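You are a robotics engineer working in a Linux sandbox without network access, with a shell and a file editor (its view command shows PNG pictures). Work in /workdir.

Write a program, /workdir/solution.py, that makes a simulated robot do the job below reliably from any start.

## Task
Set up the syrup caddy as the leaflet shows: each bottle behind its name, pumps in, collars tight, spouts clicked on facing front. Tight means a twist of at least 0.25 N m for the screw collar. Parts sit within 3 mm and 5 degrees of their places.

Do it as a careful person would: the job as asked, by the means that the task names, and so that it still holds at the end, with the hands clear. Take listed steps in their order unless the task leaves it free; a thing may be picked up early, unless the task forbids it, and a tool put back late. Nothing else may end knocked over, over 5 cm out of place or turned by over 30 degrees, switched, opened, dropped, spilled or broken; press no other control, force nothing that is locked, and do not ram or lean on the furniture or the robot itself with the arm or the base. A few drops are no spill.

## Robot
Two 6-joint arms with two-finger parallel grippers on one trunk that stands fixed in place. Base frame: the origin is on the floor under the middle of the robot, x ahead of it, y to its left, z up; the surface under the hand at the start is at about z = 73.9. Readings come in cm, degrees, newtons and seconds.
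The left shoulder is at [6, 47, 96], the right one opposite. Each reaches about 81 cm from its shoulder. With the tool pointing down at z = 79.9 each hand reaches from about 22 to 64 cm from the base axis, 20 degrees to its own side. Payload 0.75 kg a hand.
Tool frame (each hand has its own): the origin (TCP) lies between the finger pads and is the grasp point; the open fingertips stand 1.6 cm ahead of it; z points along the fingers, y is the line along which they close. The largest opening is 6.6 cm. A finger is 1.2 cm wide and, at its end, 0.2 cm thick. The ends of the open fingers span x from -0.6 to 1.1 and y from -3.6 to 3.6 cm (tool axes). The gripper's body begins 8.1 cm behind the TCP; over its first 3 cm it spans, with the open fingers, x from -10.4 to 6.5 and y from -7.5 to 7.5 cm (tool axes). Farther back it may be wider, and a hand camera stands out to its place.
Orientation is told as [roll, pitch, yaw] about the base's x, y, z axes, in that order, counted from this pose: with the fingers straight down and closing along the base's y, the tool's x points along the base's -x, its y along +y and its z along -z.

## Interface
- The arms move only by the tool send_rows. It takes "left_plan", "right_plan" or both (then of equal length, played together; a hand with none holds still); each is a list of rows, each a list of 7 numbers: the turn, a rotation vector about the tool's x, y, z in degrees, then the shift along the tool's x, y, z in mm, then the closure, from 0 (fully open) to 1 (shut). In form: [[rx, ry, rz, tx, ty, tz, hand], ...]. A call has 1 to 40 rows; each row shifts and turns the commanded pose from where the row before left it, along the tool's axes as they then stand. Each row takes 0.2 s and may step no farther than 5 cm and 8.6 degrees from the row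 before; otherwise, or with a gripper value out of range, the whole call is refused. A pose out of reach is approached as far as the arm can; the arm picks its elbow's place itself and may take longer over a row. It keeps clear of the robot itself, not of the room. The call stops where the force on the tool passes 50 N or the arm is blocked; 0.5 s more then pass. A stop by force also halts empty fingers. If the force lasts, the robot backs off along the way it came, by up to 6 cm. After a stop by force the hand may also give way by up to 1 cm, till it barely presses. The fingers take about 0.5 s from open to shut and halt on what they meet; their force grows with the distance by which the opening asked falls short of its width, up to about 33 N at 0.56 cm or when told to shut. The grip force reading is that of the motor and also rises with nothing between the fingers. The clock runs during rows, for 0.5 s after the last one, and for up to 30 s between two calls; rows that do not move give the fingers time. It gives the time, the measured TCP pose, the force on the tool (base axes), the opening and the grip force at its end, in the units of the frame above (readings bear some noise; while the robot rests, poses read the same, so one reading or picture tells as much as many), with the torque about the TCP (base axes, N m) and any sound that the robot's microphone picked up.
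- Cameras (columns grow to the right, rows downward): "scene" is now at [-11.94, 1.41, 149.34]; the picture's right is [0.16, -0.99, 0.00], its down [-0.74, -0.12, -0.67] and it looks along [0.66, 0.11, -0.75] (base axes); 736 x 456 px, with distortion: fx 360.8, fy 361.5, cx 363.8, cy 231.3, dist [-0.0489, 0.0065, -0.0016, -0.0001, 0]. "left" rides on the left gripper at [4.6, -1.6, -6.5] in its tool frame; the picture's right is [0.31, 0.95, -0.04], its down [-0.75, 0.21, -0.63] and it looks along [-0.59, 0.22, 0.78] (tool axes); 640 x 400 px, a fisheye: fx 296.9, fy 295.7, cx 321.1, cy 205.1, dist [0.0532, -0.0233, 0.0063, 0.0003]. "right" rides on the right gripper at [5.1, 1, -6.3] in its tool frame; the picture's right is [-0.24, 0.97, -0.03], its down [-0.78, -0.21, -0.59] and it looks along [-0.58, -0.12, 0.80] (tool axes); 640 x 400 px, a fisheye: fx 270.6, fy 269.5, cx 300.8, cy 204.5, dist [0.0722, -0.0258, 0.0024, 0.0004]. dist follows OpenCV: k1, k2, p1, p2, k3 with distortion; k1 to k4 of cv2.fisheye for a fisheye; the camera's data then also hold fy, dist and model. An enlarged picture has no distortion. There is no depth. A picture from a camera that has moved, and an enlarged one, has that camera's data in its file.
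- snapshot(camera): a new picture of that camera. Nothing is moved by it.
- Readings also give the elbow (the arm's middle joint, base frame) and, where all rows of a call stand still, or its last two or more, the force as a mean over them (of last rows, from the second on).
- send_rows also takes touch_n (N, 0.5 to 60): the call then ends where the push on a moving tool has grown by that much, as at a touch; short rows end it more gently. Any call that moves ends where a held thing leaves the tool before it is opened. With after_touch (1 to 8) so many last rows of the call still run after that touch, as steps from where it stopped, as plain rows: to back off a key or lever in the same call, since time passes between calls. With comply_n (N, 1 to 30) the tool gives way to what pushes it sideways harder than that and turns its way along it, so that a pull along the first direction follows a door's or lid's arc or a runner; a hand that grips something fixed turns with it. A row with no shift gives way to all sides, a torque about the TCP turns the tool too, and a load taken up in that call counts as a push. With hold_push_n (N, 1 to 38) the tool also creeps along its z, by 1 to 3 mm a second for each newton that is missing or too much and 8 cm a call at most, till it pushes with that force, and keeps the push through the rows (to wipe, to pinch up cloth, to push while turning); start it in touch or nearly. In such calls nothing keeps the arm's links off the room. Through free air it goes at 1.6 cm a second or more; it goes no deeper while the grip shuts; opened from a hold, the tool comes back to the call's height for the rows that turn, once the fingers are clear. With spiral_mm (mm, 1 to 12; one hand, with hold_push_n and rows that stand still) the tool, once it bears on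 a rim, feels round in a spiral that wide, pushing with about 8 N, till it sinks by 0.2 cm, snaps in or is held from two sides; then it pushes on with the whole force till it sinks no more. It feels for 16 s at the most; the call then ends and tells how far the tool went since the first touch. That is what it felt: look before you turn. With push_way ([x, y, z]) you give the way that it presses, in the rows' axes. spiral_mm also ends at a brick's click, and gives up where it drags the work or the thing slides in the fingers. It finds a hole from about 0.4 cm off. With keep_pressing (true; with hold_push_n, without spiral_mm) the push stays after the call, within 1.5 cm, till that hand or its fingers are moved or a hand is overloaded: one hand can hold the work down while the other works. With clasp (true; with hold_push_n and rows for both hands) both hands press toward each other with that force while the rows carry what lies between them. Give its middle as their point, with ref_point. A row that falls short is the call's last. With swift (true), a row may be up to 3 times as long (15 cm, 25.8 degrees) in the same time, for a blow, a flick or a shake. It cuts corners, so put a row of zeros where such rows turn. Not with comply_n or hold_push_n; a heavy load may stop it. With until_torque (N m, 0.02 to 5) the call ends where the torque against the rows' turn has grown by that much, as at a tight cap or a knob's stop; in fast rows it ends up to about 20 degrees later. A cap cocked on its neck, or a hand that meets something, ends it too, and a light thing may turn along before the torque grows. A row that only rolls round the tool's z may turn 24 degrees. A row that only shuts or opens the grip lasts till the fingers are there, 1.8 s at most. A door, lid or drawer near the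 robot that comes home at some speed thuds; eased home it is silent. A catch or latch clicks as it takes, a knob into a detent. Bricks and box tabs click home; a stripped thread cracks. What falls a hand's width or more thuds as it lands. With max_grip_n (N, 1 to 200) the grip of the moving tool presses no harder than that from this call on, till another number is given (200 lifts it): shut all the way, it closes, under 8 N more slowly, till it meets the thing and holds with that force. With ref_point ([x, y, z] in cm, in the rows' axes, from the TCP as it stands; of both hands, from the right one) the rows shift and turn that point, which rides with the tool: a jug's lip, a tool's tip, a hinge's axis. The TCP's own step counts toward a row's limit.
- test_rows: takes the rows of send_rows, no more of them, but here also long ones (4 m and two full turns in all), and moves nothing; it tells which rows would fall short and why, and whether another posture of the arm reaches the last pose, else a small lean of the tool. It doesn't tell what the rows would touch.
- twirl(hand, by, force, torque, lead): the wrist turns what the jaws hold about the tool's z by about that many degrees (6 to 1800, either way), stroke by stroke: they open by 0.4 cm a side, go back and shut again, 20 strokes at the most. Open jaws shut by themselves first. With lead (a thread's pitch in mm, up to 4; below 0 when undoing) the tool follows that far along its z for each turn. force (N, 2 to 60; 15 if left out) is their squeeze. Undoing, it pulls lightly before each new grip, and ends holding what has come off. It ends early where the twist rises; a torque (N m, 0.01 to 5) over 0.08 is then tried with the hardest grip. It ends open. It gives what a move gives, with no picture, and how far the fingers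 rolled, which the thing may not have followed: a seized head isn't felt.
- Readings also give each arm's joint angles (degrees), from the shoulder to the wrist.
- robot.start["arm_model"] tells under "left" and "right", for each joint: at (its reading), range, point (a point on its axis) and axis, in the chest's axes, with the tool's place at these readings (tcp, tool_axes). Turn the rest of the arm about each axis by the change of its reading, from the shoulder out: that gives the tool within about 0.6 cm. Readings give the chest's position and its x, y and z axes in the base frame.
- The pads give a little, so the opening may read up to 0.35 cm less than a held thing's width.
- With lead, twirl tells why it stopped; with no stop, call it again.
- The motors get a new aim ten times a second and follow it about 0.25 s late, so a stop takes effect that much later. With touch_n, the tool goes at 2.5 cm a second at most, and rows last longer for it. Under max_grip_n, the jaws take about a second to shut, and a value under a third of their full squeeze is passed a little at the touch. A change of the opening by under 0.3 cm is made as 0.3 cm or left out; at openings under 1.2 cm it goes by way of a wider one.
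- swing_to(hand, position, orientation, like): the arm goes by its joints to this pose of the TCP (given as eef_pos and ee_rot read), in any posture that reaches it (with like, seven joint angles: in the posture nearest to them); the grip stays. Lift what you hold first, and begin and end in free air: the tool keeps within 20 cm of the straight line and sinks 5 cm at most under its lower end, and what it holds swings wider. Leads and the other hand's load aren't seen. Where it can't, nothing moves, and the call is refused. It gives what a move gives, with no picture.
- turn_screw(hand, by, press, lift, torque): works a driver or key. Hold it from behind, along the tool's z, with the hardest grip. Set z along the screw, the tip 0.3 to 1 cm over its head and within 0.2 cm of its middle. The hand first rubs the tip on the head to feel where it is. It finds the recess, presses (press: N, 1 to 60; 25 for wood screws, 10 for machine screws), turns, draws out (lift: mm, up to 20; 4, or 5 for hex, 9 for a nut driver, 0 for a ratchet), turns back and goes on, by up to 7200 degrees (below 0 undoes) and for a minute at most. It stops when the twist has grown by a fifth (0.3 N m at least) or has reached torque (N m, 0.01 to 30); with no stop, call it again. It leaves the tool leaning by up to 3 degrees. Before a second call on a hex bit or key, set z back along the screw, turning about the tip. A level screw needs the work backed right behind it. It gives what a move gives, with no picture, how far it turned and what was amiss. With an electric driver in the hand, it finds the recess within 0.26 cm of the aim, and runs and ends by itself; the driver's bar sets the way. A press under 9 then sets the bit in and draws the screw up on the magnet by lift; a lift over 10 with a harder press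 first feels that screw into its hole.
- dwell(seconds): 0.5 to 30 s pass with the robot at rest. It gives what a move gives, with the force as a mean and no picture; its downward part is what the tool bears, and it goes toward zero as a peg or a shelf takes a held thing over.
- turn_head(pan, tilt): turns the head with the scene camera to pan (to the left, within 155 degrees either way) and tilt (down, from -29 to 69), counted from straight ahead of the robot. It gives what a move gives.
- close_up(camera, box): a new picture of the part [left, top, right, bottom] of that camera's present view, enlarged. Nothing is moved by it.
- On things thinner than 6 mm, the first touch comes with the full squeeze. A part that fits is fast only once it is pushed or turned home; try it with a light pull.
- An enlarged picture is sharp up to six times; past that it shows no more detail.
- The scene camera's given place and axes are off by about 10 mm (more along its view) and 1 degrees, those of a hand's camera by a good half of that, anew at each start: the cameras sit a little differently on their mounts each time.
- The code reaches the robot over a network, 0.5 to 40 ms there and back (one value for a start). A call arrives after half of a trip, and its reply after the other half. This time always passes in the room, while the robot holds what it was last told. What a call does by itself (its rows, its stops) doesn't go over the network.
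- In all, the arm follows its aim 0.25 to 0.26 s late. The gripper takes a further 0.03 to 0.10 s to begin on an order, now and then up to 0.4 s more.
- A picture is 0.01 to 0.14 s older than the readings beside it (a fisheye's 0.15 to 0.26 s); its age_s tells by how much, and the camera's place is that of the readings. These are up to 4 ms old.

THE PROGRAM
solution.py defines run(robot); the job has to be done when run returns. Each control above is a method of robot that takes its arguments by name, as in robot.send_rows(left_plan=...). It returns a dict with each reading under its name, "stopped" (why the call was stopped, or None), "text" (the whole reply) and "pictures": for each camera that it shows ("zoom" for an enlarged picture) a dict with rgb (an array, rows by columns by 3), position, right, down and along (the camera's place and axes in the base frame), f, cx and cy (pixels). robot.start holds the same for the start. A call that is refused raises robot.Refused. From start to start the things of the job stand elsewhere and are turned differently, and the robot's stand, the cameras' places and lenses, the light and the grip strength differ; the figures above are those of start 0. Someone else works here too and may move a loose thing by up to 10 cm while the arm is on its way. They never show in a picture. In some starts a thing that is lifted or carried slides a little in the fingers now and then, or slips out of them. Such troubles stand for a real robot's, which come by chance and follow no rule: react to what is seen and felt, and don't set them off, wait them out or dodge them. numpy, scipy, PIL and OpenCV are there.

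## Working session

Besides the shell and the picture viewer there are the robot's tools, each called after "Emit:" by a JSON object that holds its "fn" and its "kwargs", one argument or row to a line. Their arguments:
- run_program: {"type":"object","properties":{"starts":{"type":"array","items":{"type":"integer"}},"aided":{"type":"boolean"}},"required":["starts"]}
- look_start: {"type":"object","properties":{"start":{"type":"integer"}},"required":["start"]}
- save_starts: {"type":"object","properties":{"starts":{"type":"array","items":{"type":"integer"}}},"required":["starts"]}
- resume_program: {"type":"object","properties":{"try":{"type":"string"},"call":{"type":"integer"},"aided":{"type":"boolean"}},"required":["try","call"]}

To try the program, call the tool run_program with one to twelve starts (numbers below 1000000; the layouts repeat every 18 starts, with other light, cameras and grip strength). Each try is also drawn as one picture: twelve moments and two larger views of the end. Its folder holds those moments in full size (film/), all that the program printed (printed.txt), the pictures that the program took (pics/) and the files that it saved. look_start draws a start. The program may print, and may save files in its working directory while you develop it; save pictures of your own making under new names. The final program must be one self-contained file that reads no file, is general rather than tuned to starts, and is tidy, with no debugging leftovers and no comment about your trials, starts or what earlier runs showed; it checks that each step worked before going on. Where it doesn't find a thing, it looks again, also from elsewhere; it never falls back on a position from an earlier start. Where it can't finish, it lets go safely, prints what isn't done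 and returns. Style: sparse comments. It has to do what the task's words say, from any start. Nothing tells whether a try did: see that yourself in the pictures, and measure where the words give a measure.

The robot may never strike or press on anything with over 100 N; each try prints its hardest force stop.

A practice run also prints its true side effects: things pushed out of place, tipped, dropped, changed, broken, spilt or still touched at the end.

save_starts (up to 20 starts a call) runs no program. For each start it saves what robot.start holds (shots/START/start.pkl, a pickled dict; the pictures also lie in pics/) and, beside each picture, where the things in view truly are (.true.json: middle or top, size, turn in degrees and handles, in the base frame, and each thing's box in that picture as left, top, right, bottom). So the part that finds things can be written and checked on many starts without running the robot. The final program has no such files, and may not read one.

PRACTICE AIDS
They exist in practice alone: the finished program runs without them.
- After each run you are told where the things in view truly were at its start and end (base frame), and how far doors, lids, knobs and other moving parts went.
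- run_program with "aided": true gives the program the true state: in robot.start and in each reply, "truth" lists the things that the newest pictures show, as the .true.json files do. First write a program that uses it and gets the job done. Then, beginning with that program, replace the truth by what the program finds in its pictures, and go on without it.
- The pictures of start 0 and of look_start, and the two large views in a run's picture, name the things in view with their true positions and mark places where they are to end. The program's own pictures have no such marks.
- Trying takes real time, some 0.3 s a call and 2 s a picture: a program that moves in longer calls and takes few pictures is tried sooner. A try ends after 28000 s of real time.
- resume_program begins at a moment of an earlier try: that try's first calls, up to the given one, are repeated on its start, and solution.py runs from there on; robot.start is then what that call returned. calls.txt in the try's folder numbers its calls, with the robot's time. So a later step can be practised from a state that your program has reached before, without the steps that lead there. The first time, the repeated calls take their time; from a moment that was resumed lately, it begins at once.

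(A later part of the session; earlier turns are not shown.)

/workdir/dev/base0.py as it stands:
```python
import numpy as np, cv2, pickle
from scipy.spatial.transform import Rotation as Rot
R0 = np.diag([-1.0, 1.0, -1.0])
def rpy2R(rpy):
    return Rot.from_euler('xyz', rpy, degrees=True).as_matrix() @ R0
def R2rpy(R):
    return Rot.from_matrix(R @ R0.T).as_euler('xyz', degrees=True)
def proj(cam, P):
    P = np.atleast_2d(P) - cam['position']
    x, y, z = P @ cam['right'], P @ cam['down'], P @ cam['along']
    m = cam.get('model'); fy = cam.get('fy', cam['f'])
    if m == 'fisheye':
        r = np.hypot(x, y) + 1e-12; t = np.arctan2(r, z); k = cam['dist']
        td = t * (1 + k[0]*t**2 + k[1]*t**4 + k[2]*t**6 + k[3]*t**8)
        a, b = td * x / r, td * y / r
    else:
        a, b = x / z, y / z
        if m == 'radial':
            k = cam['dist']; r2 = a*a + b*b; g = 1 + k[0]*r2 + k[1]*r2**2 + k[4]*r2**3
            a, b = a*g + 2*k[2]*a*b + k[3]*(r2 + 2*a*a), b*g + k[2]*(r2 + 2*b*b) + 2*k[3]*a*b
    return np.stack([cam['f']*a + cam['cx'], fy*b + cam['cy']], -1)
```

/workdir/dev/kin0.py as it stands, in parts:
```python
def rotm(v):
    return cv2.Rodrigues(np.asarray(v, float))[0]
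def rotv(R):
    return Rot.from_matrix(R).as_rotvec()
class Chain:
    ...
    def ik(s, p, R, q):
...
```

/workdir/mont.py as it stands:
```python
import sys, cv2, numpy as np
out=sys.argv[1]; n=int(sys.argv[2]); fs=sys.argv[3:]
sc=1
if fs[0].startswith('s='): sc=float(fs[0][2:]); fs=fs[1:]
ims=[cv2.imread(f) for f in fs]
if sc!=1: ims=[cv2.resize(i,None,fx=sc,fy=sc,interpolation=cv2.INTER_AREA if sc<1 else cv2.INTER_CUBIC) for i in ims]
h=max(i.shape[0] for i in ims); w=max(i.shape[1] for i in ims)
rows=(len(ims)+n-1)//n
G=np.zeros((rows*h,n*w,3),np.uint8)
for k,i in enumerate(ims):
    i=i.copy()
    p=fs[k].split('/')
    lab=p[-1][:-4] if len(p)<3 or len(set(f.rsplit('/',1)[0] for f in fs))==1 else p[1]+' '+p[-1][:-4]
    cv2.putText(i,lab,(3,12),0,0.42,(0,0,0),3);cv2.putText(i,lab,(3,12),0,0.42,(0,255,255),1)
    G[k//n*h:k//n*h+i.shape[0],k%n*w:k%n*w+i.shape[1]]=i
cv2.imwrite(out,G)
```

Emit:
{"fn": "run_program", "kwargs": {
  "starts": [0,1,2,3],
  "aided": true
}}

```text
start 0: the program ran to its end; ended at 5 s after 10 calls; force stops 0; side effects: none; picture: runs/005_start0/film.png
truly, at the start (base frame, cm): syrup caddy middle [51.6, -4.4, 76.5], turned -90.0 degrees; melon syrup bottle middle [49.7, 23.1, 80.9], turned -85.0 degrees; syrup pump middle [60.3, -24.0, 82.4], turned 9.0 degrees; rose syrup bottle middle [52.0, 15.7, 80.9], turned 84.0 degrees; syrup pump middle [61.4, -30.4, 82.4], turned -93.0 degrees; palm sugar syrup bottle middle [49.8, 31.8, 80.9], turned 54.0 degrees; syrup pump middle [62.4, -36.7, 82.4], turned -59.0 degrees; screw collar middle [55.1, -26.0, 75.6], turned -57.0 degrees; pump spout middle [47.2, -27.7, 76.1], turned -94.0 degrees; screw collar middle [55.2, -32.9, 75.6], turned 162.0 degrees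; pump spout middle [47.6, -31.8, 76.1], turned 105.0 degrees; screw collar middle [56.9, -38.8, 75.6], turned 49.0 degrees; pump spout middle [47.1, -39.8, 76.1], turned 30.0 degrees; pump stand middle [54.4, -31.5, 79.8], turned -80.0 degrees; bottle board middle [51.5, 23.9, 74.5], turned -78.0 degrees
truly, at the end (base frame, cm): syrup caddy middle [51.6, -4.4, 76.5], turned -90.0 degrees; melon syrup bottle middle [49.7, 23.1, 80.9], turned -85.0 degrees; syrup pump middle [60.3, -24.0, 82.4], turned 9.0 degrees; rose syrup bottle middle [52.0, 15.7, 80.9], turned 84.0 degrees; syrup pump middle [61.4, -30.4, 82.4], turned -93.0 degrees; palm sugar syrup bottle middle [49.8, 31.8, 80.9], turned 54.0 degrees; syrup pump middle [62.4, -36.7, 82.4], turned -59.0 degrees; screw collar middle [55.1, -26.0, 75.6], turned -57.0 degrees; pump spout middle [47.2, -27.7, 76.1], turned -94.0 degrees; screw collar middle [55.2, -32.9, 75.6], turned 162.0 degrees; pump spout middle [47.6, -31.8, 76.1], turned 105.0 degrees; screw collar middle [56.9, -38.8, 75.6], turned 49.0 degrees; pump spout middle [47.1, -39.8, 76.1], turned 30.0 degrees; napkin middle [47.8, 49.6, 75.8], its own corners [[48.1, 47.8, 73.9], [52.5, 40.6, 74.9], [50.2, 38.9, 73.9], [36.7, 57.6, 73.9]], 31% lying open
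1587.269098520279 1593.0997762680054

start 1: the program ran to its end; ended at 5 s after 10 calls; force stops 0; side effects: none; picture: runs/005_start1/film.png
truly, at the start (base frame, cm): syrup caddy middle [54.5, -9.9, 76.3], turned -71.0 degrees; rose syrup bottle middle [56.9, 11.7, 80.5], turned 0.0 degrees; syrup pump middle [64.2, -32.3, 82.0], turned -114.0 degrees; melon syrup bottle middle [58.3, 26.5, 80.5], turned -180.0 degrees; syrup pump middle [63.0, -38.4, 82.0], turned -97.0 degrees; palm sugar syrup bottle middle [55.1, 19.8, 80.5], turned 93.0 degrees; syrup pump middle [61.8, -44.5, 82.0], turned 50.0 degrees; screw collar middle [59.2, -31.1, 75.4], turned -67.0 degrees; pump spout middle [50.9, -30.5, 75.9], turned 68.0 degrees; screw collar middle [59.0, -35.9, 75.4], turned -9.0 degrees; pump spout middle [48.2, -36.2, 75.9], turned 153.0 degrees; screw collar middle [55.4, -41.9, 75.4], turned 169.0 degrees; pump spout middle [49.0, -41.9, 75.9], turned 88.0 degrees; pump stand middle [56.3, -37.1, 79.5], turned -101.0 degrees; bottle board middle [56.4, 19.6, 74.3], turned -98.0 degrees
truly, at the end (base frame, cm): syrup caddy middle [54.5, -9.9, 76.3], turned -71.0 degrees; rose syrup bottle middle [56.9, 11.7, 80.5], turned 0.0 degrees; syrup pump middle [64.2, -32.3, 82.0], turned -114.0 degrees; melon syrup bottle middle [58.3, 26.5, 80.5], turned -180.0 degrees; syrup pump middle [63.0, -38.4, 82.0], turned -97.0 degrees; palm sugar syrup bottle middle [55.1, 19.8, 80.5], turned 93.0 degrees; syrup pump middle [61.8, -44.5, 82.0], turned 50.0 degrees; screw collar middle [59.2, -31.1, 75.4], turned -67.0 degrees; pump spout middle [50.9, -30.5, 75.9], turned 68.0 degrees; screw collar middle [59.0, -35.9, 75.4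], turned -9.0 degrees; pump spout middle [48.2, -36.2, 75.9], turned 153.0 degrees; screw collar middle [55.4, -41.9, 75.4], turned 169.0 degrees; pump spout middle [49.0, -41.9, 75.9], turned 88.0 degrees; napkin middle [50.2, 45.1, 75.6], its own corners [[50.4, 43.2, 73.7], [54.6, 36.0, 74.8], [52.2, 34.3, 73.7], [39.4, 53.4, 73.7]], 31% lying open
1588.144783258438 1594.3309316635132

start 2: the program ran to its end; ended at 5 s after 10 calls; force stops 0; side effects: none; picture: runs/005_start2/film.png
truly, at the start (base frame, cm): syrup caddy middle [48.8, -7.4, 75.7], turned -106.0 degrees; palm sugar syrup bottle middle [51.9, 12.8, 80.0], turned 100.0 degrees; syrup pump middle [57.4, -28.0, 81.5], turned 144.0 degrees; melon syrup bottle middle [58.5, 27.3, 80.0], turned -56.0 degrees; syrup pump middle [58.7, -34.2, 81.5], turned -100.0 degrees; rose syrup bottle middle [54.1, 20.0, 80.0], turned 170.0 degrees; syrup pump middle [60.1, -40.4, 81.5], turned -2.0 degrees; screw collar middle [48.8, -30.1, 74.8], turned 121.0 degrees; pump spout middle [42.9, -31.0, 75.2], turned 161.0 degrees; screw collar middle [52.5, -36.9, 74.8], turned -170.0 degrees; pump spout middle [44.9, -37.0, 75.2], turned 147.0 degrees; screw collar middle [54.4, -42.4, 74.8], turned -61.0 degrees; pump spout middle [44.7, -44.9, 75.2], turned -129.0 degrees; pump stand middle [51.9, -35.7, 79.0], turned -78.0 degrees; bottle board middle [54.9, 19.7, 73.6], turned -108.0 degrees
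truly, at the end (base frame, cm): syrup caddy middle [48.8, -7.4, 75.7], turned -106.0 degrees; palm sugar syrup bottle middle [51.9, 12.8, 80.0], turned 100.0 degrees; syrup pump middle [57.4, -28.0, 81.5], turned 144.0 degrees; melon syrup bottle middle [58.5, 27.3, 80.0], turned -56.0 degrees; syrup pump middle [58.7, -34.2, 81.5], turned -100.0 degrees; rose syrup bottle middle [54.1, 20.0, 80.0], turned 170.0 degrees; syrup pump middle [60.1, -40.4, 81.5], turned -2.0 degrees; screw collar middle [48.8, -30.1, 74.8], turned 121.0 degrees; pump spout middle [42.9, -31.0, 75.2], turned 161.0 degrees; screw collar middle [52.5, -36.9, 74.8], turned -170.0 degrees; pump spout middle [44.9, -37.0, 75.2], turned 147.0 degrees; screw collar middle [54.4, -42.4, 74.8], turned -61.0 degrees; pump spout middle [44.7, -44.9, 75.2], turned -129.0 degrees; napkin middle [48.5, 45.5, 75.0], its own corners [[48.7, 43.7, 73.1], [52.8, 36.3, 74.1], [50.4, 34.7, 73.1], [37.9, 54.0, 73.1]], 31% lying open; pump stand middle [51.9, -35.7, 79.0], turned -78.0 degrees
1587.535462141037 1593.4526267051697

start 3: the program ran to its end; ended at 5 s after 10 calls; force stops 0; side effects: none; picture: runs/005_start3/film.png
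truly, at the start (base frame, cm): syrup caddy middle [52.2, -5.3, 76.4], turned -97.0 degrees; palm sugar syrup bottle middle [54.4, 28.3, 80.8], turned -169.0 degrees; syrup pump middle [61.2, -26.9, 82.4], turned 134.0 degrees; rose syrup bottle middle [54.9, 21.3, 80.8], turned 94.0 degrees; syrup pump middle [61.8, -33.3, 82.4], turned -71.0 degrees; melon syrup bottle middle [56.8, 14.0, 80.8], turned 179.0 degrees; syrup pump middle [62.4, -39.8, 82.4], turned -22.0 degrees; screw collar middle [53.4, -27.0, 75.5], turned -63.0 degrees; pump spout middle [47.3, -26.8, 76.0], turned 149.0 degrees; screw collar middle [56.4, -32.8, 75.5], turned -151.0 degrees; pump spout middle [47.8, -33.0, 76.0], turned 78.0 degrees; screw collar middle [54.1, -39.7, 75.5], turned -7.0 degrees; pump spout middle [49.3, -38.8, 76.0], turned 157.0 degrees; bottle board middle [54.9, 21.3, 74.4], turned -86.0 degrees; pump stand middle [54.7, -34.0, 79.7], turned -85.0 degrees
truly, at the end (base frame, cm): syrup caddy middle [52.2, -5.3, 76.4], turned -97.0 degrees; palm sugar syrup bottle middle [54.4, 28.3, 80.8], turned -169.0 degrees; syrup pump middle [61.2, -26.9, 82.4], turned 134.0 degrees; rose syrup bottle middle [54.9, 21.3, 80.8], turned 94.0 degrees; syrup pump middle [61.8, -33.3, 82.4], turned -71.0 degrees; melon syrup bottle middle [56.8, 14.0, 80.8], turned 179.0 degrees; syrup pump middle [62.4, -39.8, 82.4], turned -22.0 degrees; screw collar middle [53.4, -27.0, 75.5], turned -63.0 degrees; pump spout middle [47.3, -26.8, 76.0], turned 149.0 degrees; screw collar middle [56.4, -32.8, 75.5], turned -151.0 degrees; pump spout middle [47.8, -33.0, 76.0], turned 78.0 degrees; screw collar middle [54.1, -39.7, 75.5], turned -7.0 degrees; pump spout middle [49.3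, -38.8, 76.0], turned 157.0 degrees; napkin middle [50.6, 48.0, 75.7], its own corners [[50.8, 46.1, 73.8], [54.8, 38.8, 74.8], [52.5, 37.2, 73.8], [40.0, 56.5, 73.8]], 31% lying open
1589.1474406719208 1595.3367018699646
```

```bash
ls /workdir/runs
```

```text
002_start0
003_start0
005_start0
005_start1
005_start2
005_start3
```

```bash
cd /workdir; ls runs/005_start1/pics; python3 mont.py pics/a.png 2 runs/005_start{1,2}/pics/005_zoom.png runs/005_start{1,2}/pics/006_zoom.png runs/005_start1/pics/00{7,8}_zoom.png
```

```text
000_left.json
000_left.png
000_right.json
000_right.png
000_scene.json
000_scene.png
004_scene.json
004_scene.png
005_zoom.json
005_zoom.png
006_zoom.json
006_zoom.png
007_zoom.json
007_zoom.png
008_zoom.json
008_zoom.png
009_zoom.json
009_zoom.png
010_zoom.json
010_zoom.png
```

View /workdir/pics/a.png

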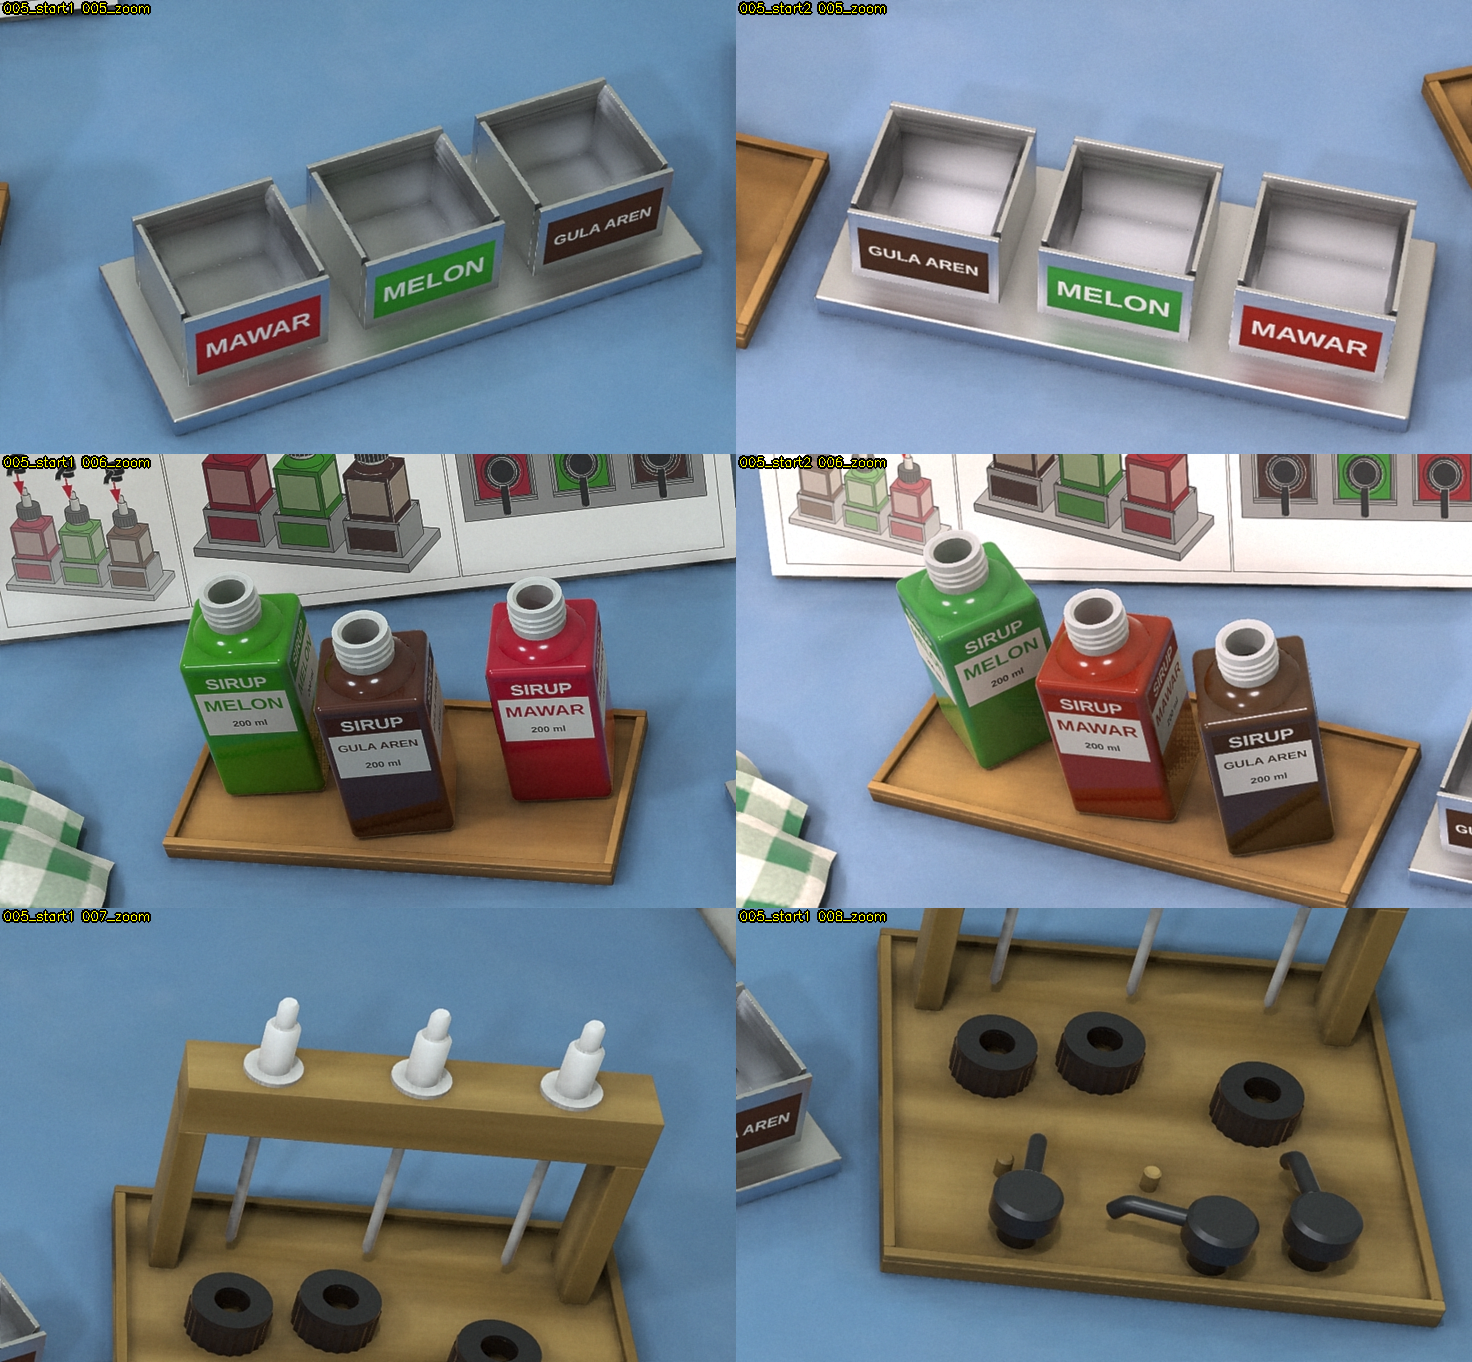

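```bash
cd /workdir; cat > dev/arm0.py <<'E'
def tool(yaw, tilt=0):
    return rotm([0,0,np.radians(yaw)]) @ rotm([0,-np.radians(tilt),0]) @ R0
class Arm0:
    def __init__(s, robot, hand):
        s.robot, s.h = robot, hand
        s.c = Chain(robot.start['arm_model'][hand], np.array(robot.start['chest position']))
        s.grip = 0; s.read(robot.start); s.pc, s.Rc = s.p, s.R
    def read(s, r):
        h = s.h; s.r = r
        s.p = np.array(r[h+'_eef_pos']); s.R = rpy2R(r[h+'_ee_rot']); s.q = np.radians(r[h+'_joint angles'])[[0,1,3,4,5,6]]
        s.gap = r[h+'_finger_gap']; s.F = np.array(r[h+'_force'])
        return r
    def swing(s, p, R):
        s.read(s.robot.swing_to(hand=s.h, position=list(map(float,p)), orientation=R2rpy(R).tolist())); s.pc, s.Rc = np.array(p,float), R
    def rows(s, p, R, step=3.0):
        p = np.array(p, float); w = rotv(s.Rc.T @ R)
        n = int(max(1, np.ceil(np.linalg.norm(p - s.pc) / step), np.ceil(np.degrees(np.linalg.norm(w)) / 8)))
        out = []; d = (p - s.pc) / n
        for i in range(n):
            out.append([*np.degrees(w / n), *(s.Rc.T @ d * 10), s.grip]); s.Rc = s.Rc @ rotm(w / n)
        s.pc = p
        return [list(map(float, r)) for r in out]
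    def send(s, rows, **k):
        for i in range(0, len(rows), 40):
            r = s.read(s.robot.send_rows(**{s.h+'_plan': rows[i:i+40]}, **k))
        return r
    def move(s, p, R, step=3.0, **k):
        return s.send(s.rows(p, R, step) + ([] if k else [[0]*6+[s.grip]]*2), **k)
    def jaw(s, g, **k):
        s.grip = g; return s.send([[0]*6+[g]]*2, **k)
    def show(s, tag):
        print(tag, s.r['time_s'], 'cmd', s.pc.round(2), 'p', s.p, s.r[s.h+'_ee_rot'], 'F', s.F, 'gap', s.gap, s.r['stopped'])
def thing(r, n):
    return [t for t in r['truth'] if t['name'].endswith(n)]
E
cat dev/base0.py dev/kin0.py dev/arm0.py > solution.py; cat >> solution.py <<'E'
def run(robot):
    L, A = Arm0(robot, 'left'), Arm0(robot, 'right')
    L.swing([28,55,105], tool(0)); A.swing([24,-50,105], tool(0))
    robot.turn_head(pan=-3, tilt=48)
    r = robot.snapshot(camera='scene'); cam = r['pictures']['scene']
    out = []
    def zoom(name, P, w):
        P=np.array(P, float)
        u, v = proj(cam, P)[0]
        w = w*cam['f']/((P-cam['position'])@cam['along'])
        q = robot.close_up(camera='scene', box=[int(u-w), int(v-w*.62), int(u+w), int(v+w*.62)])
        out.append(dict(name=name, pic=q['pictures']['zoom'], truth=q['truth']))
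    def snap(a, name):
        q = robot.snapshot(camera=a.h)
        out.append(dict(name=name, hand=a.h, pic=q['pictures'][a.h], truth=q['truth'], r={k:v for k,v in a.r.items() if k!='pictures'}, pc=a.pc, Rc=a.Rc))
    c = thing(r, 'caddy')[0]; s = c['size'][0]/24.2; yaw = c['yaw']+90; z0 = c['foot_top_z'][0]
    X = rotm([0,0,np.radians(yaw)])
    g = np.array([*c['centre'][:2], z0]) + X @ np.array([-1.0, -3.85, 4.6]) * s
    R = tool(yaw, 35)
    A.grip = 0.2
    A.swing(g + [-3,0,10], R); A.move(g + [0,0,4], R); A.show('above'); zoom('above', g, 16); snap(A, 'above')
    q = robot.close_up(camera='right', box=[160,100,480,300]); print({k:v for k,v in q['pictures']['zoom'].items() if k!='rgb'}, q['pictures']['zoom']['rgb'].shape)
    q = robot.close_up(camera='right', box=[400,100,600,300]); print({k:v for k,v in q['pictures']['zoom'].items() if k!='rgb'}, q['pictures']['zoom']['rgb'].shape)
    print(robot.test_rows(right_plan=[[0,0,0,0,0,10,0],[0,0,0,-300,0,10,0]]))
    A.move(g+[0,0,0.8], R, 1); A.show('down'); A.jaw(1); A.show('shut'); zoom('shut', g, 16)
    A.move(A.pc + [-15,-2,0], R, 1); A.show('pulled'); print(thing(A.r,'caddy'))
    zoom('pulled', A.p, 16); print(out[-1]['truth'][0])
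    A.jaw(0.2); A.move(A.pc + [0,0,8], R); A.grip = 0
    A.swing([24,-50,105], tool(0))
    r = robot.snapshot(camera='scene'); c = thing(r, 'caddy')[0]; C = np.array(c['centre'])
    zoom('caddy', C, 16)
    rng = np.random.default_rng(1)
    for a, sg in ((A, 1), (L, -1)):
        a.swing([C[0]-5, C[1], 97], tool(sg*30, 25))
        n = 0
        while n < 24:
            R = tool(sg*rng.uniform(-20, 80), rng.choice([0, rng.uniform(0, 45)]))
            view = R @ np.array([-0.3, 0, 0.95])
            p = C + [0, rng.uniform(-8, 8), 0] - view * rng.uniform(10, 22)
            q, e = a.c.ik(p, R, a.q)
            if p[2] < 85 or e > 0.01 or q[2] < 0.5 or p[0] < 24: continue
            a.move(p, R); snap(a, 'pose'); n += 1
        a.move(a.pc*[1,1,0]+[0,0,100], tool(sg*30, 25))
        a.swing([26,-52*sg,105], tool(0))
    pickle.dump(dict(out=out, start={k:v for k,v in robot.start.items()}), open('data.pkl', 'wb'))
E
```

```text
(no output)
```

Emit:
{"fn": "run_program", "kwargs": {
  "starts": [0,2],
  "aided": true
}}

```text
start 0: the program ran to its end; ended at 129 s after 123 calls; force stops 0; side effects: none; picture: runs/006_start0/film.png
truly, at the start (base frame, cm): syrup caddy middle [51.6, -4.4, 76.5], turned -90.0 degrees; melon syrup bottle middle [49.7, 23.1, 80.9], turned -85.0 degrees; syrup pump middle [60.3, -24.0, 82.4], turned 9.0 degrees; rose syrup bottle middle [52.0, 15.7, 80.9], turned 84.0 degrees; syrup pump middle [61.4, -30.4, 82.4], turned -93.0 degrees; palm sugar syrup bottle middle [49.8, 31.8, 80.9], turned 54.0 degrees; syrup pump middle [62.4, -36.7, 82.4], turned -59.0 degrees; screw collar middle [55.1, -26.0, 75.6], turned -57.0 degrees; pump spout middle [47.2, -27.7, 76.1], turned -94.0 degrees; screw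 collar middle [55.2, -32.9, 75.6], turned 162.0 degrees; pump spout middle [47.6, -31.8, 76.1], turned 105.0 degrees; screw collar middle [56.9, -38.8, 75.6], turned 49.0 degrees; pump spout middle [47.1, -39.8, 76.1], turned 30.0 degrees; pump stand middle [54.4, -31.5, 79.8], turned -80.0 degrees; bottle board middle [51.5, 23.9, 74.5], turned -78.0 degrees
truly, at the end (base frame, cm): syrup caddy middle [38.8, -8.2, 76.5], turned -94.0 degrees; melon syrup bottle middle [49.7, 23.1, 80.9], turned -85.0 degrees; syrup pump middle [60.2, -24.1, 82.4], turned 10.0 degrees; rose syrup bottle middle [52.0, 15.7, 80.9], turned 84.0 degrees; syrup pump middle [61.4, -30.4, 82.4], turned -92.0 degrees; palm sugar syrup bottle middle [49.8, 31.8, 80.9], turned 54.0 degrees; syrup pump middle [62.5, -36.7, 82.4], turned -58.0 degrees; screw collar middle [55.0, -26.1, 75.6], turned -56.0 degrees; pump spout middle [47.1, -27.8, 76.1], turned -93.0 degrees; screw collar middle [55.2, -33.0, 75.6], turned 162.0 degrees; pump spout middle [47.5, -32.0, 76.1], turned 106.0 degrees; screw collar middle [57.0, -38.9, 75.6], turned 49.0 degrees; pump spout middle [47.2, -40.0, 76.1], turned 31.0 degrees; napkin middle [47.8, 49.6, 75.8], its own corners [[48.1, 47.8, 73.9], [52.5, 40.6, 74.9], [50.2, 38.9, 73.9], [36.7, 57.6, 73.9]], 31% lying open
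e syrup bottle', 'centre': [52.0, 15.7, 80.9], 'size': [5.3, 5.3, 12.4], 'yaw': 84.0, 'tilt': 0, 'foot_top_z': [74.7, 87.0]}, {'name': 'syrup pump', 'centre': [61.4, -30.4, 82.4], 'size': [2.6, 2.6, 14.2], 'yaw': -93.0, 'tilt': 0, 'foot_top_z': [75.4, 89.5]}, {'name': 'palm sugar syrup bottle', 'centre': [49.8, 31.8, 80.9], 'size': [5.3, 5.3, 12.4], 'yaw': 54.0, 'tilt': 0, 'foot_top_z': [74.7, 87.1]}, {'name': 'syrup pump', 'centre': [62.4, -36.7, 82.4], 'size': [2.6, 2.6, 14.2], 'yaw': -59.0, 'tilt': 0, 'foot_top_z': [75.4, 89.5]}, {'name': 'screw collar', 'centre': [55.1, -26.0, 75.6], 'size': [3.7, 3.7, 1.8], 'yaw': -57.0, 'tilt': 0, 'foot_top_z': [74.7, 76.5]}, {'name': 'pump spout', 'centre': [47.2, -27.7, 76.1], 'size': [3.0, 6.2, 2.8], 'yaw': -94.0, 'tilt': 0, 'foot_top_z': [74.7, 77.5]}, {'name': 'screw collar', 'centre': [55.2, -32.9, 75.6], 'size': [3.7, 3.7, 1.8], 'yaw': 162.0, 'tilt': 0, 'foot_top_z': [74.7, 76.5]}, {'name': 'pump spout', 'centre': [47.6, -31.8, 76.1], 'size': [3.0, 6.2, 2.8], 'yaw': 105.0, 'tilt': 0, 'foot_top_z': [74.7, 77.5]}, {'name': 'screw collar', 'centre': [56.9, -38.8, 75.6], 'size': [3.7, 3.7, 1.8], 'yaw': 49.0, 'tilt': 0, 'foot_top_z': [74.7, 76.5]}, {'name': 'pump spout', 'centre': [47.1, -39.8, 76.1], 'size': [3.0, 6.2, 2.8], 'yaw': 30.0, 'tilt': 0, 'foot_top_z': [74.7, 77.5]}, {'name': 'pump stand', 'centre': [54.4, -31.5, 79.8], 'size': [23.5, 21.3, 11.9], 'yaw': -80.0, 'tilt': 0, 'foot_top_z': [73.9, 85.8]}, {'name': 'bottle board', 'centre': [51.5, 23.9, 74.5], 'size': [25.8, 11.0, 1.2], 'yaw': -78.0, 'tilt': 0, 'foot_top_z': [73.9, 75.1]}, {'name': 'napkin', 'centre': [47.8, 49.6, 75.8], 'corners': [[35.7, 47.5, 73.9], [50.2, 38.9, 73.9], [54.0, 56.0, 73.9], [40.7, 60.4, 74.1]], 'top_z': 79.2, 'own_corners': [[48.1, 47.8, 73.9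], [52.5, 40.6, 74.9], [50.2, 38.9, 73.9], [36.7, 57.6, 73.9]], 'lies_open': 0.31}], 'pictures': {}}
down 10.1 cmd [50.53 -8.5  79.6 ] p [50.41 -8.81 79.26] [0.0, -34.6, -0.7] F [-1.9 -2.9  4.9] gap 5.3 None
shut 11.4 cmd [50.53 -8.5  79.6 ] p [50.31 -8.55 79.21] [0.4, -34.6, -0.9] F [0.8 0.  2. ] gap 2.77 None
pulled 15.6 cmd [ 35.53 -10.5   79.6 ] p [ 37.62 -12.18  79.21] [1.5, -35.0, -6.6] F [ 8.3 -0.7  3. ] gap 2.76 None
[{'name': 'syrup caddy', 'centre': [39.1, -8.3, 76.5], 'size': [25.8, 9.8, 5.3], 'yaw': -94.0, 'tilt': 0, 'foot_top_z': [73.9, 79.2]}]
{'name': 'syrup caddy', 'centre': [39.1, -8.3, 76.5], 'size': [25.8, 9.8, 5.3], 'yaw': -94.0, 'tilt': 0, 'foot_top_z': [73.9, 79.2]}

start 2: the program ran to its end; ended at 130 s after 123 calls; force stops 0; side effects: none; picture: runs/006_start2/film.png
truly, at the start (base frame, cm): syrup caddy middle [48.8, -7.4, 75.7], turned -106.0 degrees; palm sugar syrup bottle middle [51.9, 12.8, 80.0], turned 100.0 degrees; syrup pump middle [57.4, -28.0, 81.5], turned 144.0 degrees; melon syrup bottle middle [58.5, 27.3, 80.0], turned -56.0 degrees; syrup pump middle [58.7, -34.2, 81.5], turned -100.0 degrees; rose syrup bottle middle [54.1, 20.0, 80.0], turned 170.0 degrees; syrup pump middle [60.1, -40.4, 81.5], turned -2.0 degrees; screw collar middle [48.8, -30.1, 74.8], turned 121.0 degrees; pump spout middle [42.9, -31.0, 75.2], turned 161.0 degrees; screw collar middle [52.5, -36.9, 74.8], turned -170.0 degrees; pump spout middle [44.9, -37.0, 75.2], turned 147.0 degrees; screw collar middle [54.4, -42.4, 74.8], turned -61.0 degrees; pump spout middle [44.7, -44.9, 75.2], turned -129.0 degrees; pump stand middle [51.9, -35.7, 79.0], turned -78.0 degrees; bottle board middle [54.9, 19.7, 73.6],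 turned -108.0 degrees
truly, at the end (base frame, cm): syrup caddy middle [35.6, -10.1, 75.7], turned -107.0 degrees; palm sugar syrup bottle middle [51.9, 12.8, 80.0], turned 100.0 degrees; syrup pump middle [57.4, -28.0, 81.5], turned 144.0 degrees; melon syrup bottle middle [58.5, 27.3, 80.0], turned -56.0 degrees; syrup pump middle [58.7, -34.2, 81.5], turned -100.0 degrees; rose syrup bottle middle [54.1, 20.0, 80.0], turned 170.0 degrees; syrup pump middle [60.1, -40.4, 81.5], turned -2.0 degrees; screw collar middle [48.8, -30.1, 74.8], turned 121.0 degrees; pump spout middle [42.9, -31.0, 75.2], turned 161.0 degrees; screw collar middle [52.5, -36.9, 74.8], turned -170.0 degrees; pump spout middle [44.9, -37.0, 75.2], turned 147.0 degrees; screw collar middle [54.4, -42.4, 74.8], turned -61.0 degrees; pump spout middle [44.7, -44.9, 75.2], turned -129.0 degrees; napkin middle [48.5, 45.5, 75.0], its own corners [[48.7, 43.7, 73.1], [52.8, 36.3, 74.1], [50.4, 34.7, 73.1], [37.9, 54.0, 73.1]], 31% lying open; pump stand middle [51.9, -35.7, 79.0], turned -78.0 degrees
: [58.5, 27.3, 80.0], 'size': [5.3, 5.3, 12.3], 'yaw': -56.0, 'tilt': 0, 'foot_top_z': [73.8, 86.1]}, {'name': 'syrup pump', 'centre': [58.7, -34.2, 81.5], 'size': [2.6, 2.6, 14.1], 'yaw': -100.0, 'tilt': 0, 'foot_top_z': [74.5, 88.6]}, {'name': 'rose syrup bottle', 'centre': [54.1, 20.0, 80.0], 'size': [5.3, 5.3, 12.3], 'yaw': 170.0, 'tilt': 0, 'foot_top_z': [73.8, 86.1]}, {'name': 'syrup pump', 'centre': [60.1, -40.4, 81.5], 'size': [2.6, 2.6, 14.1], 'yaw': -2.0, 'tilt': 0, 'foot_top_z': [74.5, 88.6]}, {'name': 'screw collar', 'centre': [48.8, -30.1, 74.8], 'size': [3.7, 3.7, 1.8], 'yaw': 121.0, 'tilt': 0, 'foot_top_z': [73.9, 75.7]}, {'name': 'pump spout', 'centre': [42.9, -31.0, 75.2], 'size':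 [3.0, 6.2, 2.8], 'yaw': 161.0, 'tilt': 0, 'foot_top_z': [73.9, 76.6]}, {'name': 'screw collar', 'centre': [52.5, -36.9, 74.8], 'size': [3.7, 3.7, 1.8], 'yaw': -170.0, 'tilt': 0, 'foot_top_z': [73.9, 75.7]}, {'name': 'pump spout', 'centre': [44.9, -37.0, 75.2], 'size': [3.0, 6.2, 2.8], 'yaw': 147.0, 'tilt': 0, 'foot_top_z': [73.9, 76.6]}, {'name': 'screw collar', 'centre': [54.4, -42.4, 74.8], 'size': [3.7, 3.7, 1.8], 'yaw': -61.0, 'tilt': 0, 'foot_top_z': [73.9, 75.7]}, {'name': 'pump spout', 'centre': [44.7, -44.9, 75.2], 'size': [3.0, 6.2, 2.8], 'yaw': -129.0, 'tilt': 0, 'foot_top_z': [73.9, 76.6]}, {'name': 'pump stand', 'centre': [51.9, -35.7, 79.0], 'size': [23.3, 21.2, 11.9], 'yaw': -78.0, 'tilt': 0, 'foot_top_z': [73.0, 84.9]}, {'name': 'bottle board', 'centre': [54.9, 19.7, 73.6], 'size': [25.9, 10.7, 1.2], 'yaw': -108.0, 'tilt': 0, 'foot_top_z': [73.0, 74.2]}, {'name': 'napkin', 'centre': [48.5, 45.5, 75.0], 'corners': [[36.3, 44.0, 73.1], [50.4, 34.7, 73.1], [55.0, 51.6, 73.1], [41.9, 56.6, 73.3]], 'top_z': 78.4, 'own_corners': [[48.7, 43.7, 73.1], [52.8, 36.3, 74.1], [50.4, 34.7, 73.1], [37.9, 54.0, 73.1]], 'lies_open': 0.31}], 'pictures': {}}
down 10.4 cmd [ 46.66 -11.02  78.67] p [ 46.66 -11.39  78.43] [-0.4, -35.0, -16.6] F [-0.7 -2.9  5.5] gap 5.29 None
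shut 11.5 cmd [ 46.66 -11.02  78.67] p [ 46.73 -11.71  78.3 ] [-0.7, -34.8, -16.7] F [-4.1 -4.9  8.2] gap 2.8 None
pulled 15.6 cmd [ 31.66 -13.02  78.67] p [ 33.43 -14.44  78.33] [0.6, -35.4, -20.8] F [ 7.1 -1.3  2.5] gap 2.74 None
[{'name': 'syrup caddy', 'centre': [35.7, -10.1, 75.7], 'size': [25.6, 9.7, 5.3], 'yaw': -107.0, 'tilt': 0, 'foot_top_z': [73.0, 78.3]}]
{'name': 'syrup caddy', 'centre': [35.7, -10.1, 75.7], 'size': [25.6, 9.7, 5.3], 'yaw': -107.0, 'tilt': 0, 'foot_top_z': [73.0, 78.3]}
```

```bash
cd /workdir; cut -c1-700 runs/006_start0/printed.txt | head -4; ls runs/006_start0/pics | grep png | head -14 | tr '\n' ' '; cd runs/006_start0/pics; python3 /workdir/mont.py /workdir/pics/a.png 2 007_zoom.png 008_right.png 009_zoom.png 014_zoom.png
```

```text
above 8.3 cmd [50.53 -8.5  82.8 ] p [49.92 -8.89 81.91] [-1.1, -33.9, 0.6] F [-3.  -3.6  1.1] gap 5.3 None
{'position': array([42.02, -7.97, 84.24]), 'right': array([0.18  , 0.9735, 0.1417]), 'down': array([ 0.3138, -0.1933,  0.9295]), 'along': array([ 0.9322, -0.1227, -0.3403]), 'f': 463.3, 'cx': 272.4, 'cy': 329.9, 'age_s': 0.241} (640, 640, 3)
{'position': array([42.02, -7.97, 84.24]), 'right': array([0.18  , 0.9735, 0.1417]), 'down': array([ 0.3138, -0.1933,  0.9295]), 'along': array([ 0.9322, -0.1227, -0.3403]), 'f': 420.5, 'cx': -160.0, 'cy': 333.8, 'age_s': 0.238} (640, 640, 3)
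{'stopped': None, 'text': 'right hand would fall short: row 2 (row 2: joint 2 at its end (1 is at the shoulder); short by 15.5 cm and 0.0 degrees; no clear posture reaches the last pose from here)', 'right hand would fall short': 'row 2 (row 2: joint 2 at its end (1 is at the shoulder); short by 15.5 cm and 0.0 degrees; no clear posture reaches the last pose from here)', 'truth': [{'name': 'syrup caddy', 'centre': [51.6, -4.4, 76.5], 'size': [25.8, 9.8, 5.3], 'yaw': -90.0, 'tilt': 0, 'foot_top_z': [73.9, 79.2]}, {'name': 'melon syrup bottle', 'centre': [49.7, 23.1, 80.9], 'size': [5.3, 5.3, 12.4], 'yaw': -85.0, 'tilt': 0, 'foot_top_z': [74.7, 87.0]}, {'name': 'syrup pump', 'centre': [60.3, -
000_left.png 000_right.png 000_scene.png 004_scene.png 007_zoom.png 008_right.png 009_zoom.png 010_zoom.png 015_zoom.png 018_zoom.png 022_scene.png 023_zoom.png 026_right.png 029_right.png [ WARN:0@0.037] global loadsave.cpp:275 findDecoder imread_('014_zoom.png'): can't open/read file: check file path/integrity
Traceback (most recent call last):
  File "/workdir/mont.py", line 7, in <module>
    h=max(i.shape[0] for i in ims); w=max(i.shape[1] for i in ims)
  File "/workdir/mont.py", line 7, in <genexpr>
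    h=max(i.shape[0] for i in ims); w=max(i.shape[1] for i in ims)
          ^^^^^^^
AttributeError: 'NoneType' object has no attribute 'shape'
```

View /workdir/pics/a.png

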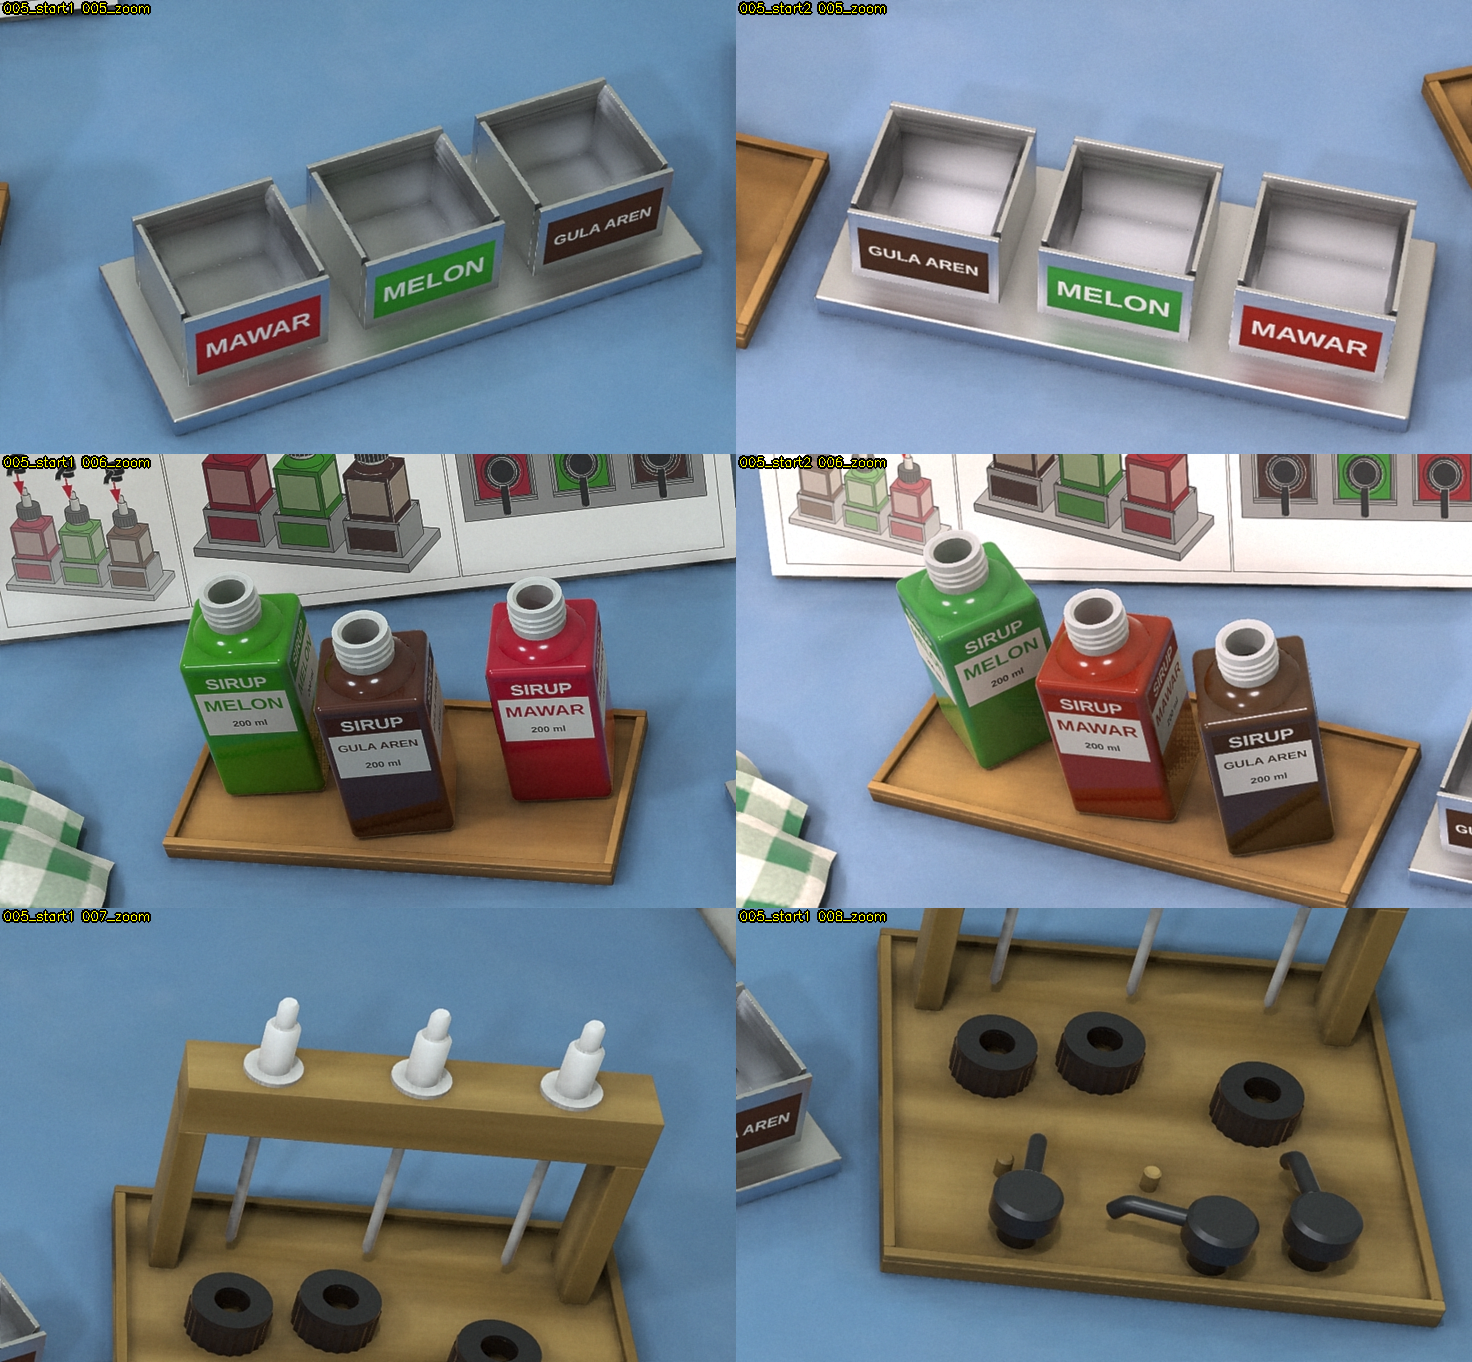

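```bash
cd /workdir; sed -i 's/^out=sys.argv\[1\];/import os\nif os.path.exists(sys.argv[1]): os.remove(sys.argv[1])\nout=sys.argv[1];/' mont.py; cd runs/006_start0/pics; python3 /workdir/mont.py /workdir/pics/a.png 2 007_zoom.png 023_zoom.png 009_zoom.png 008_right.png
```

```text
(no output)
```

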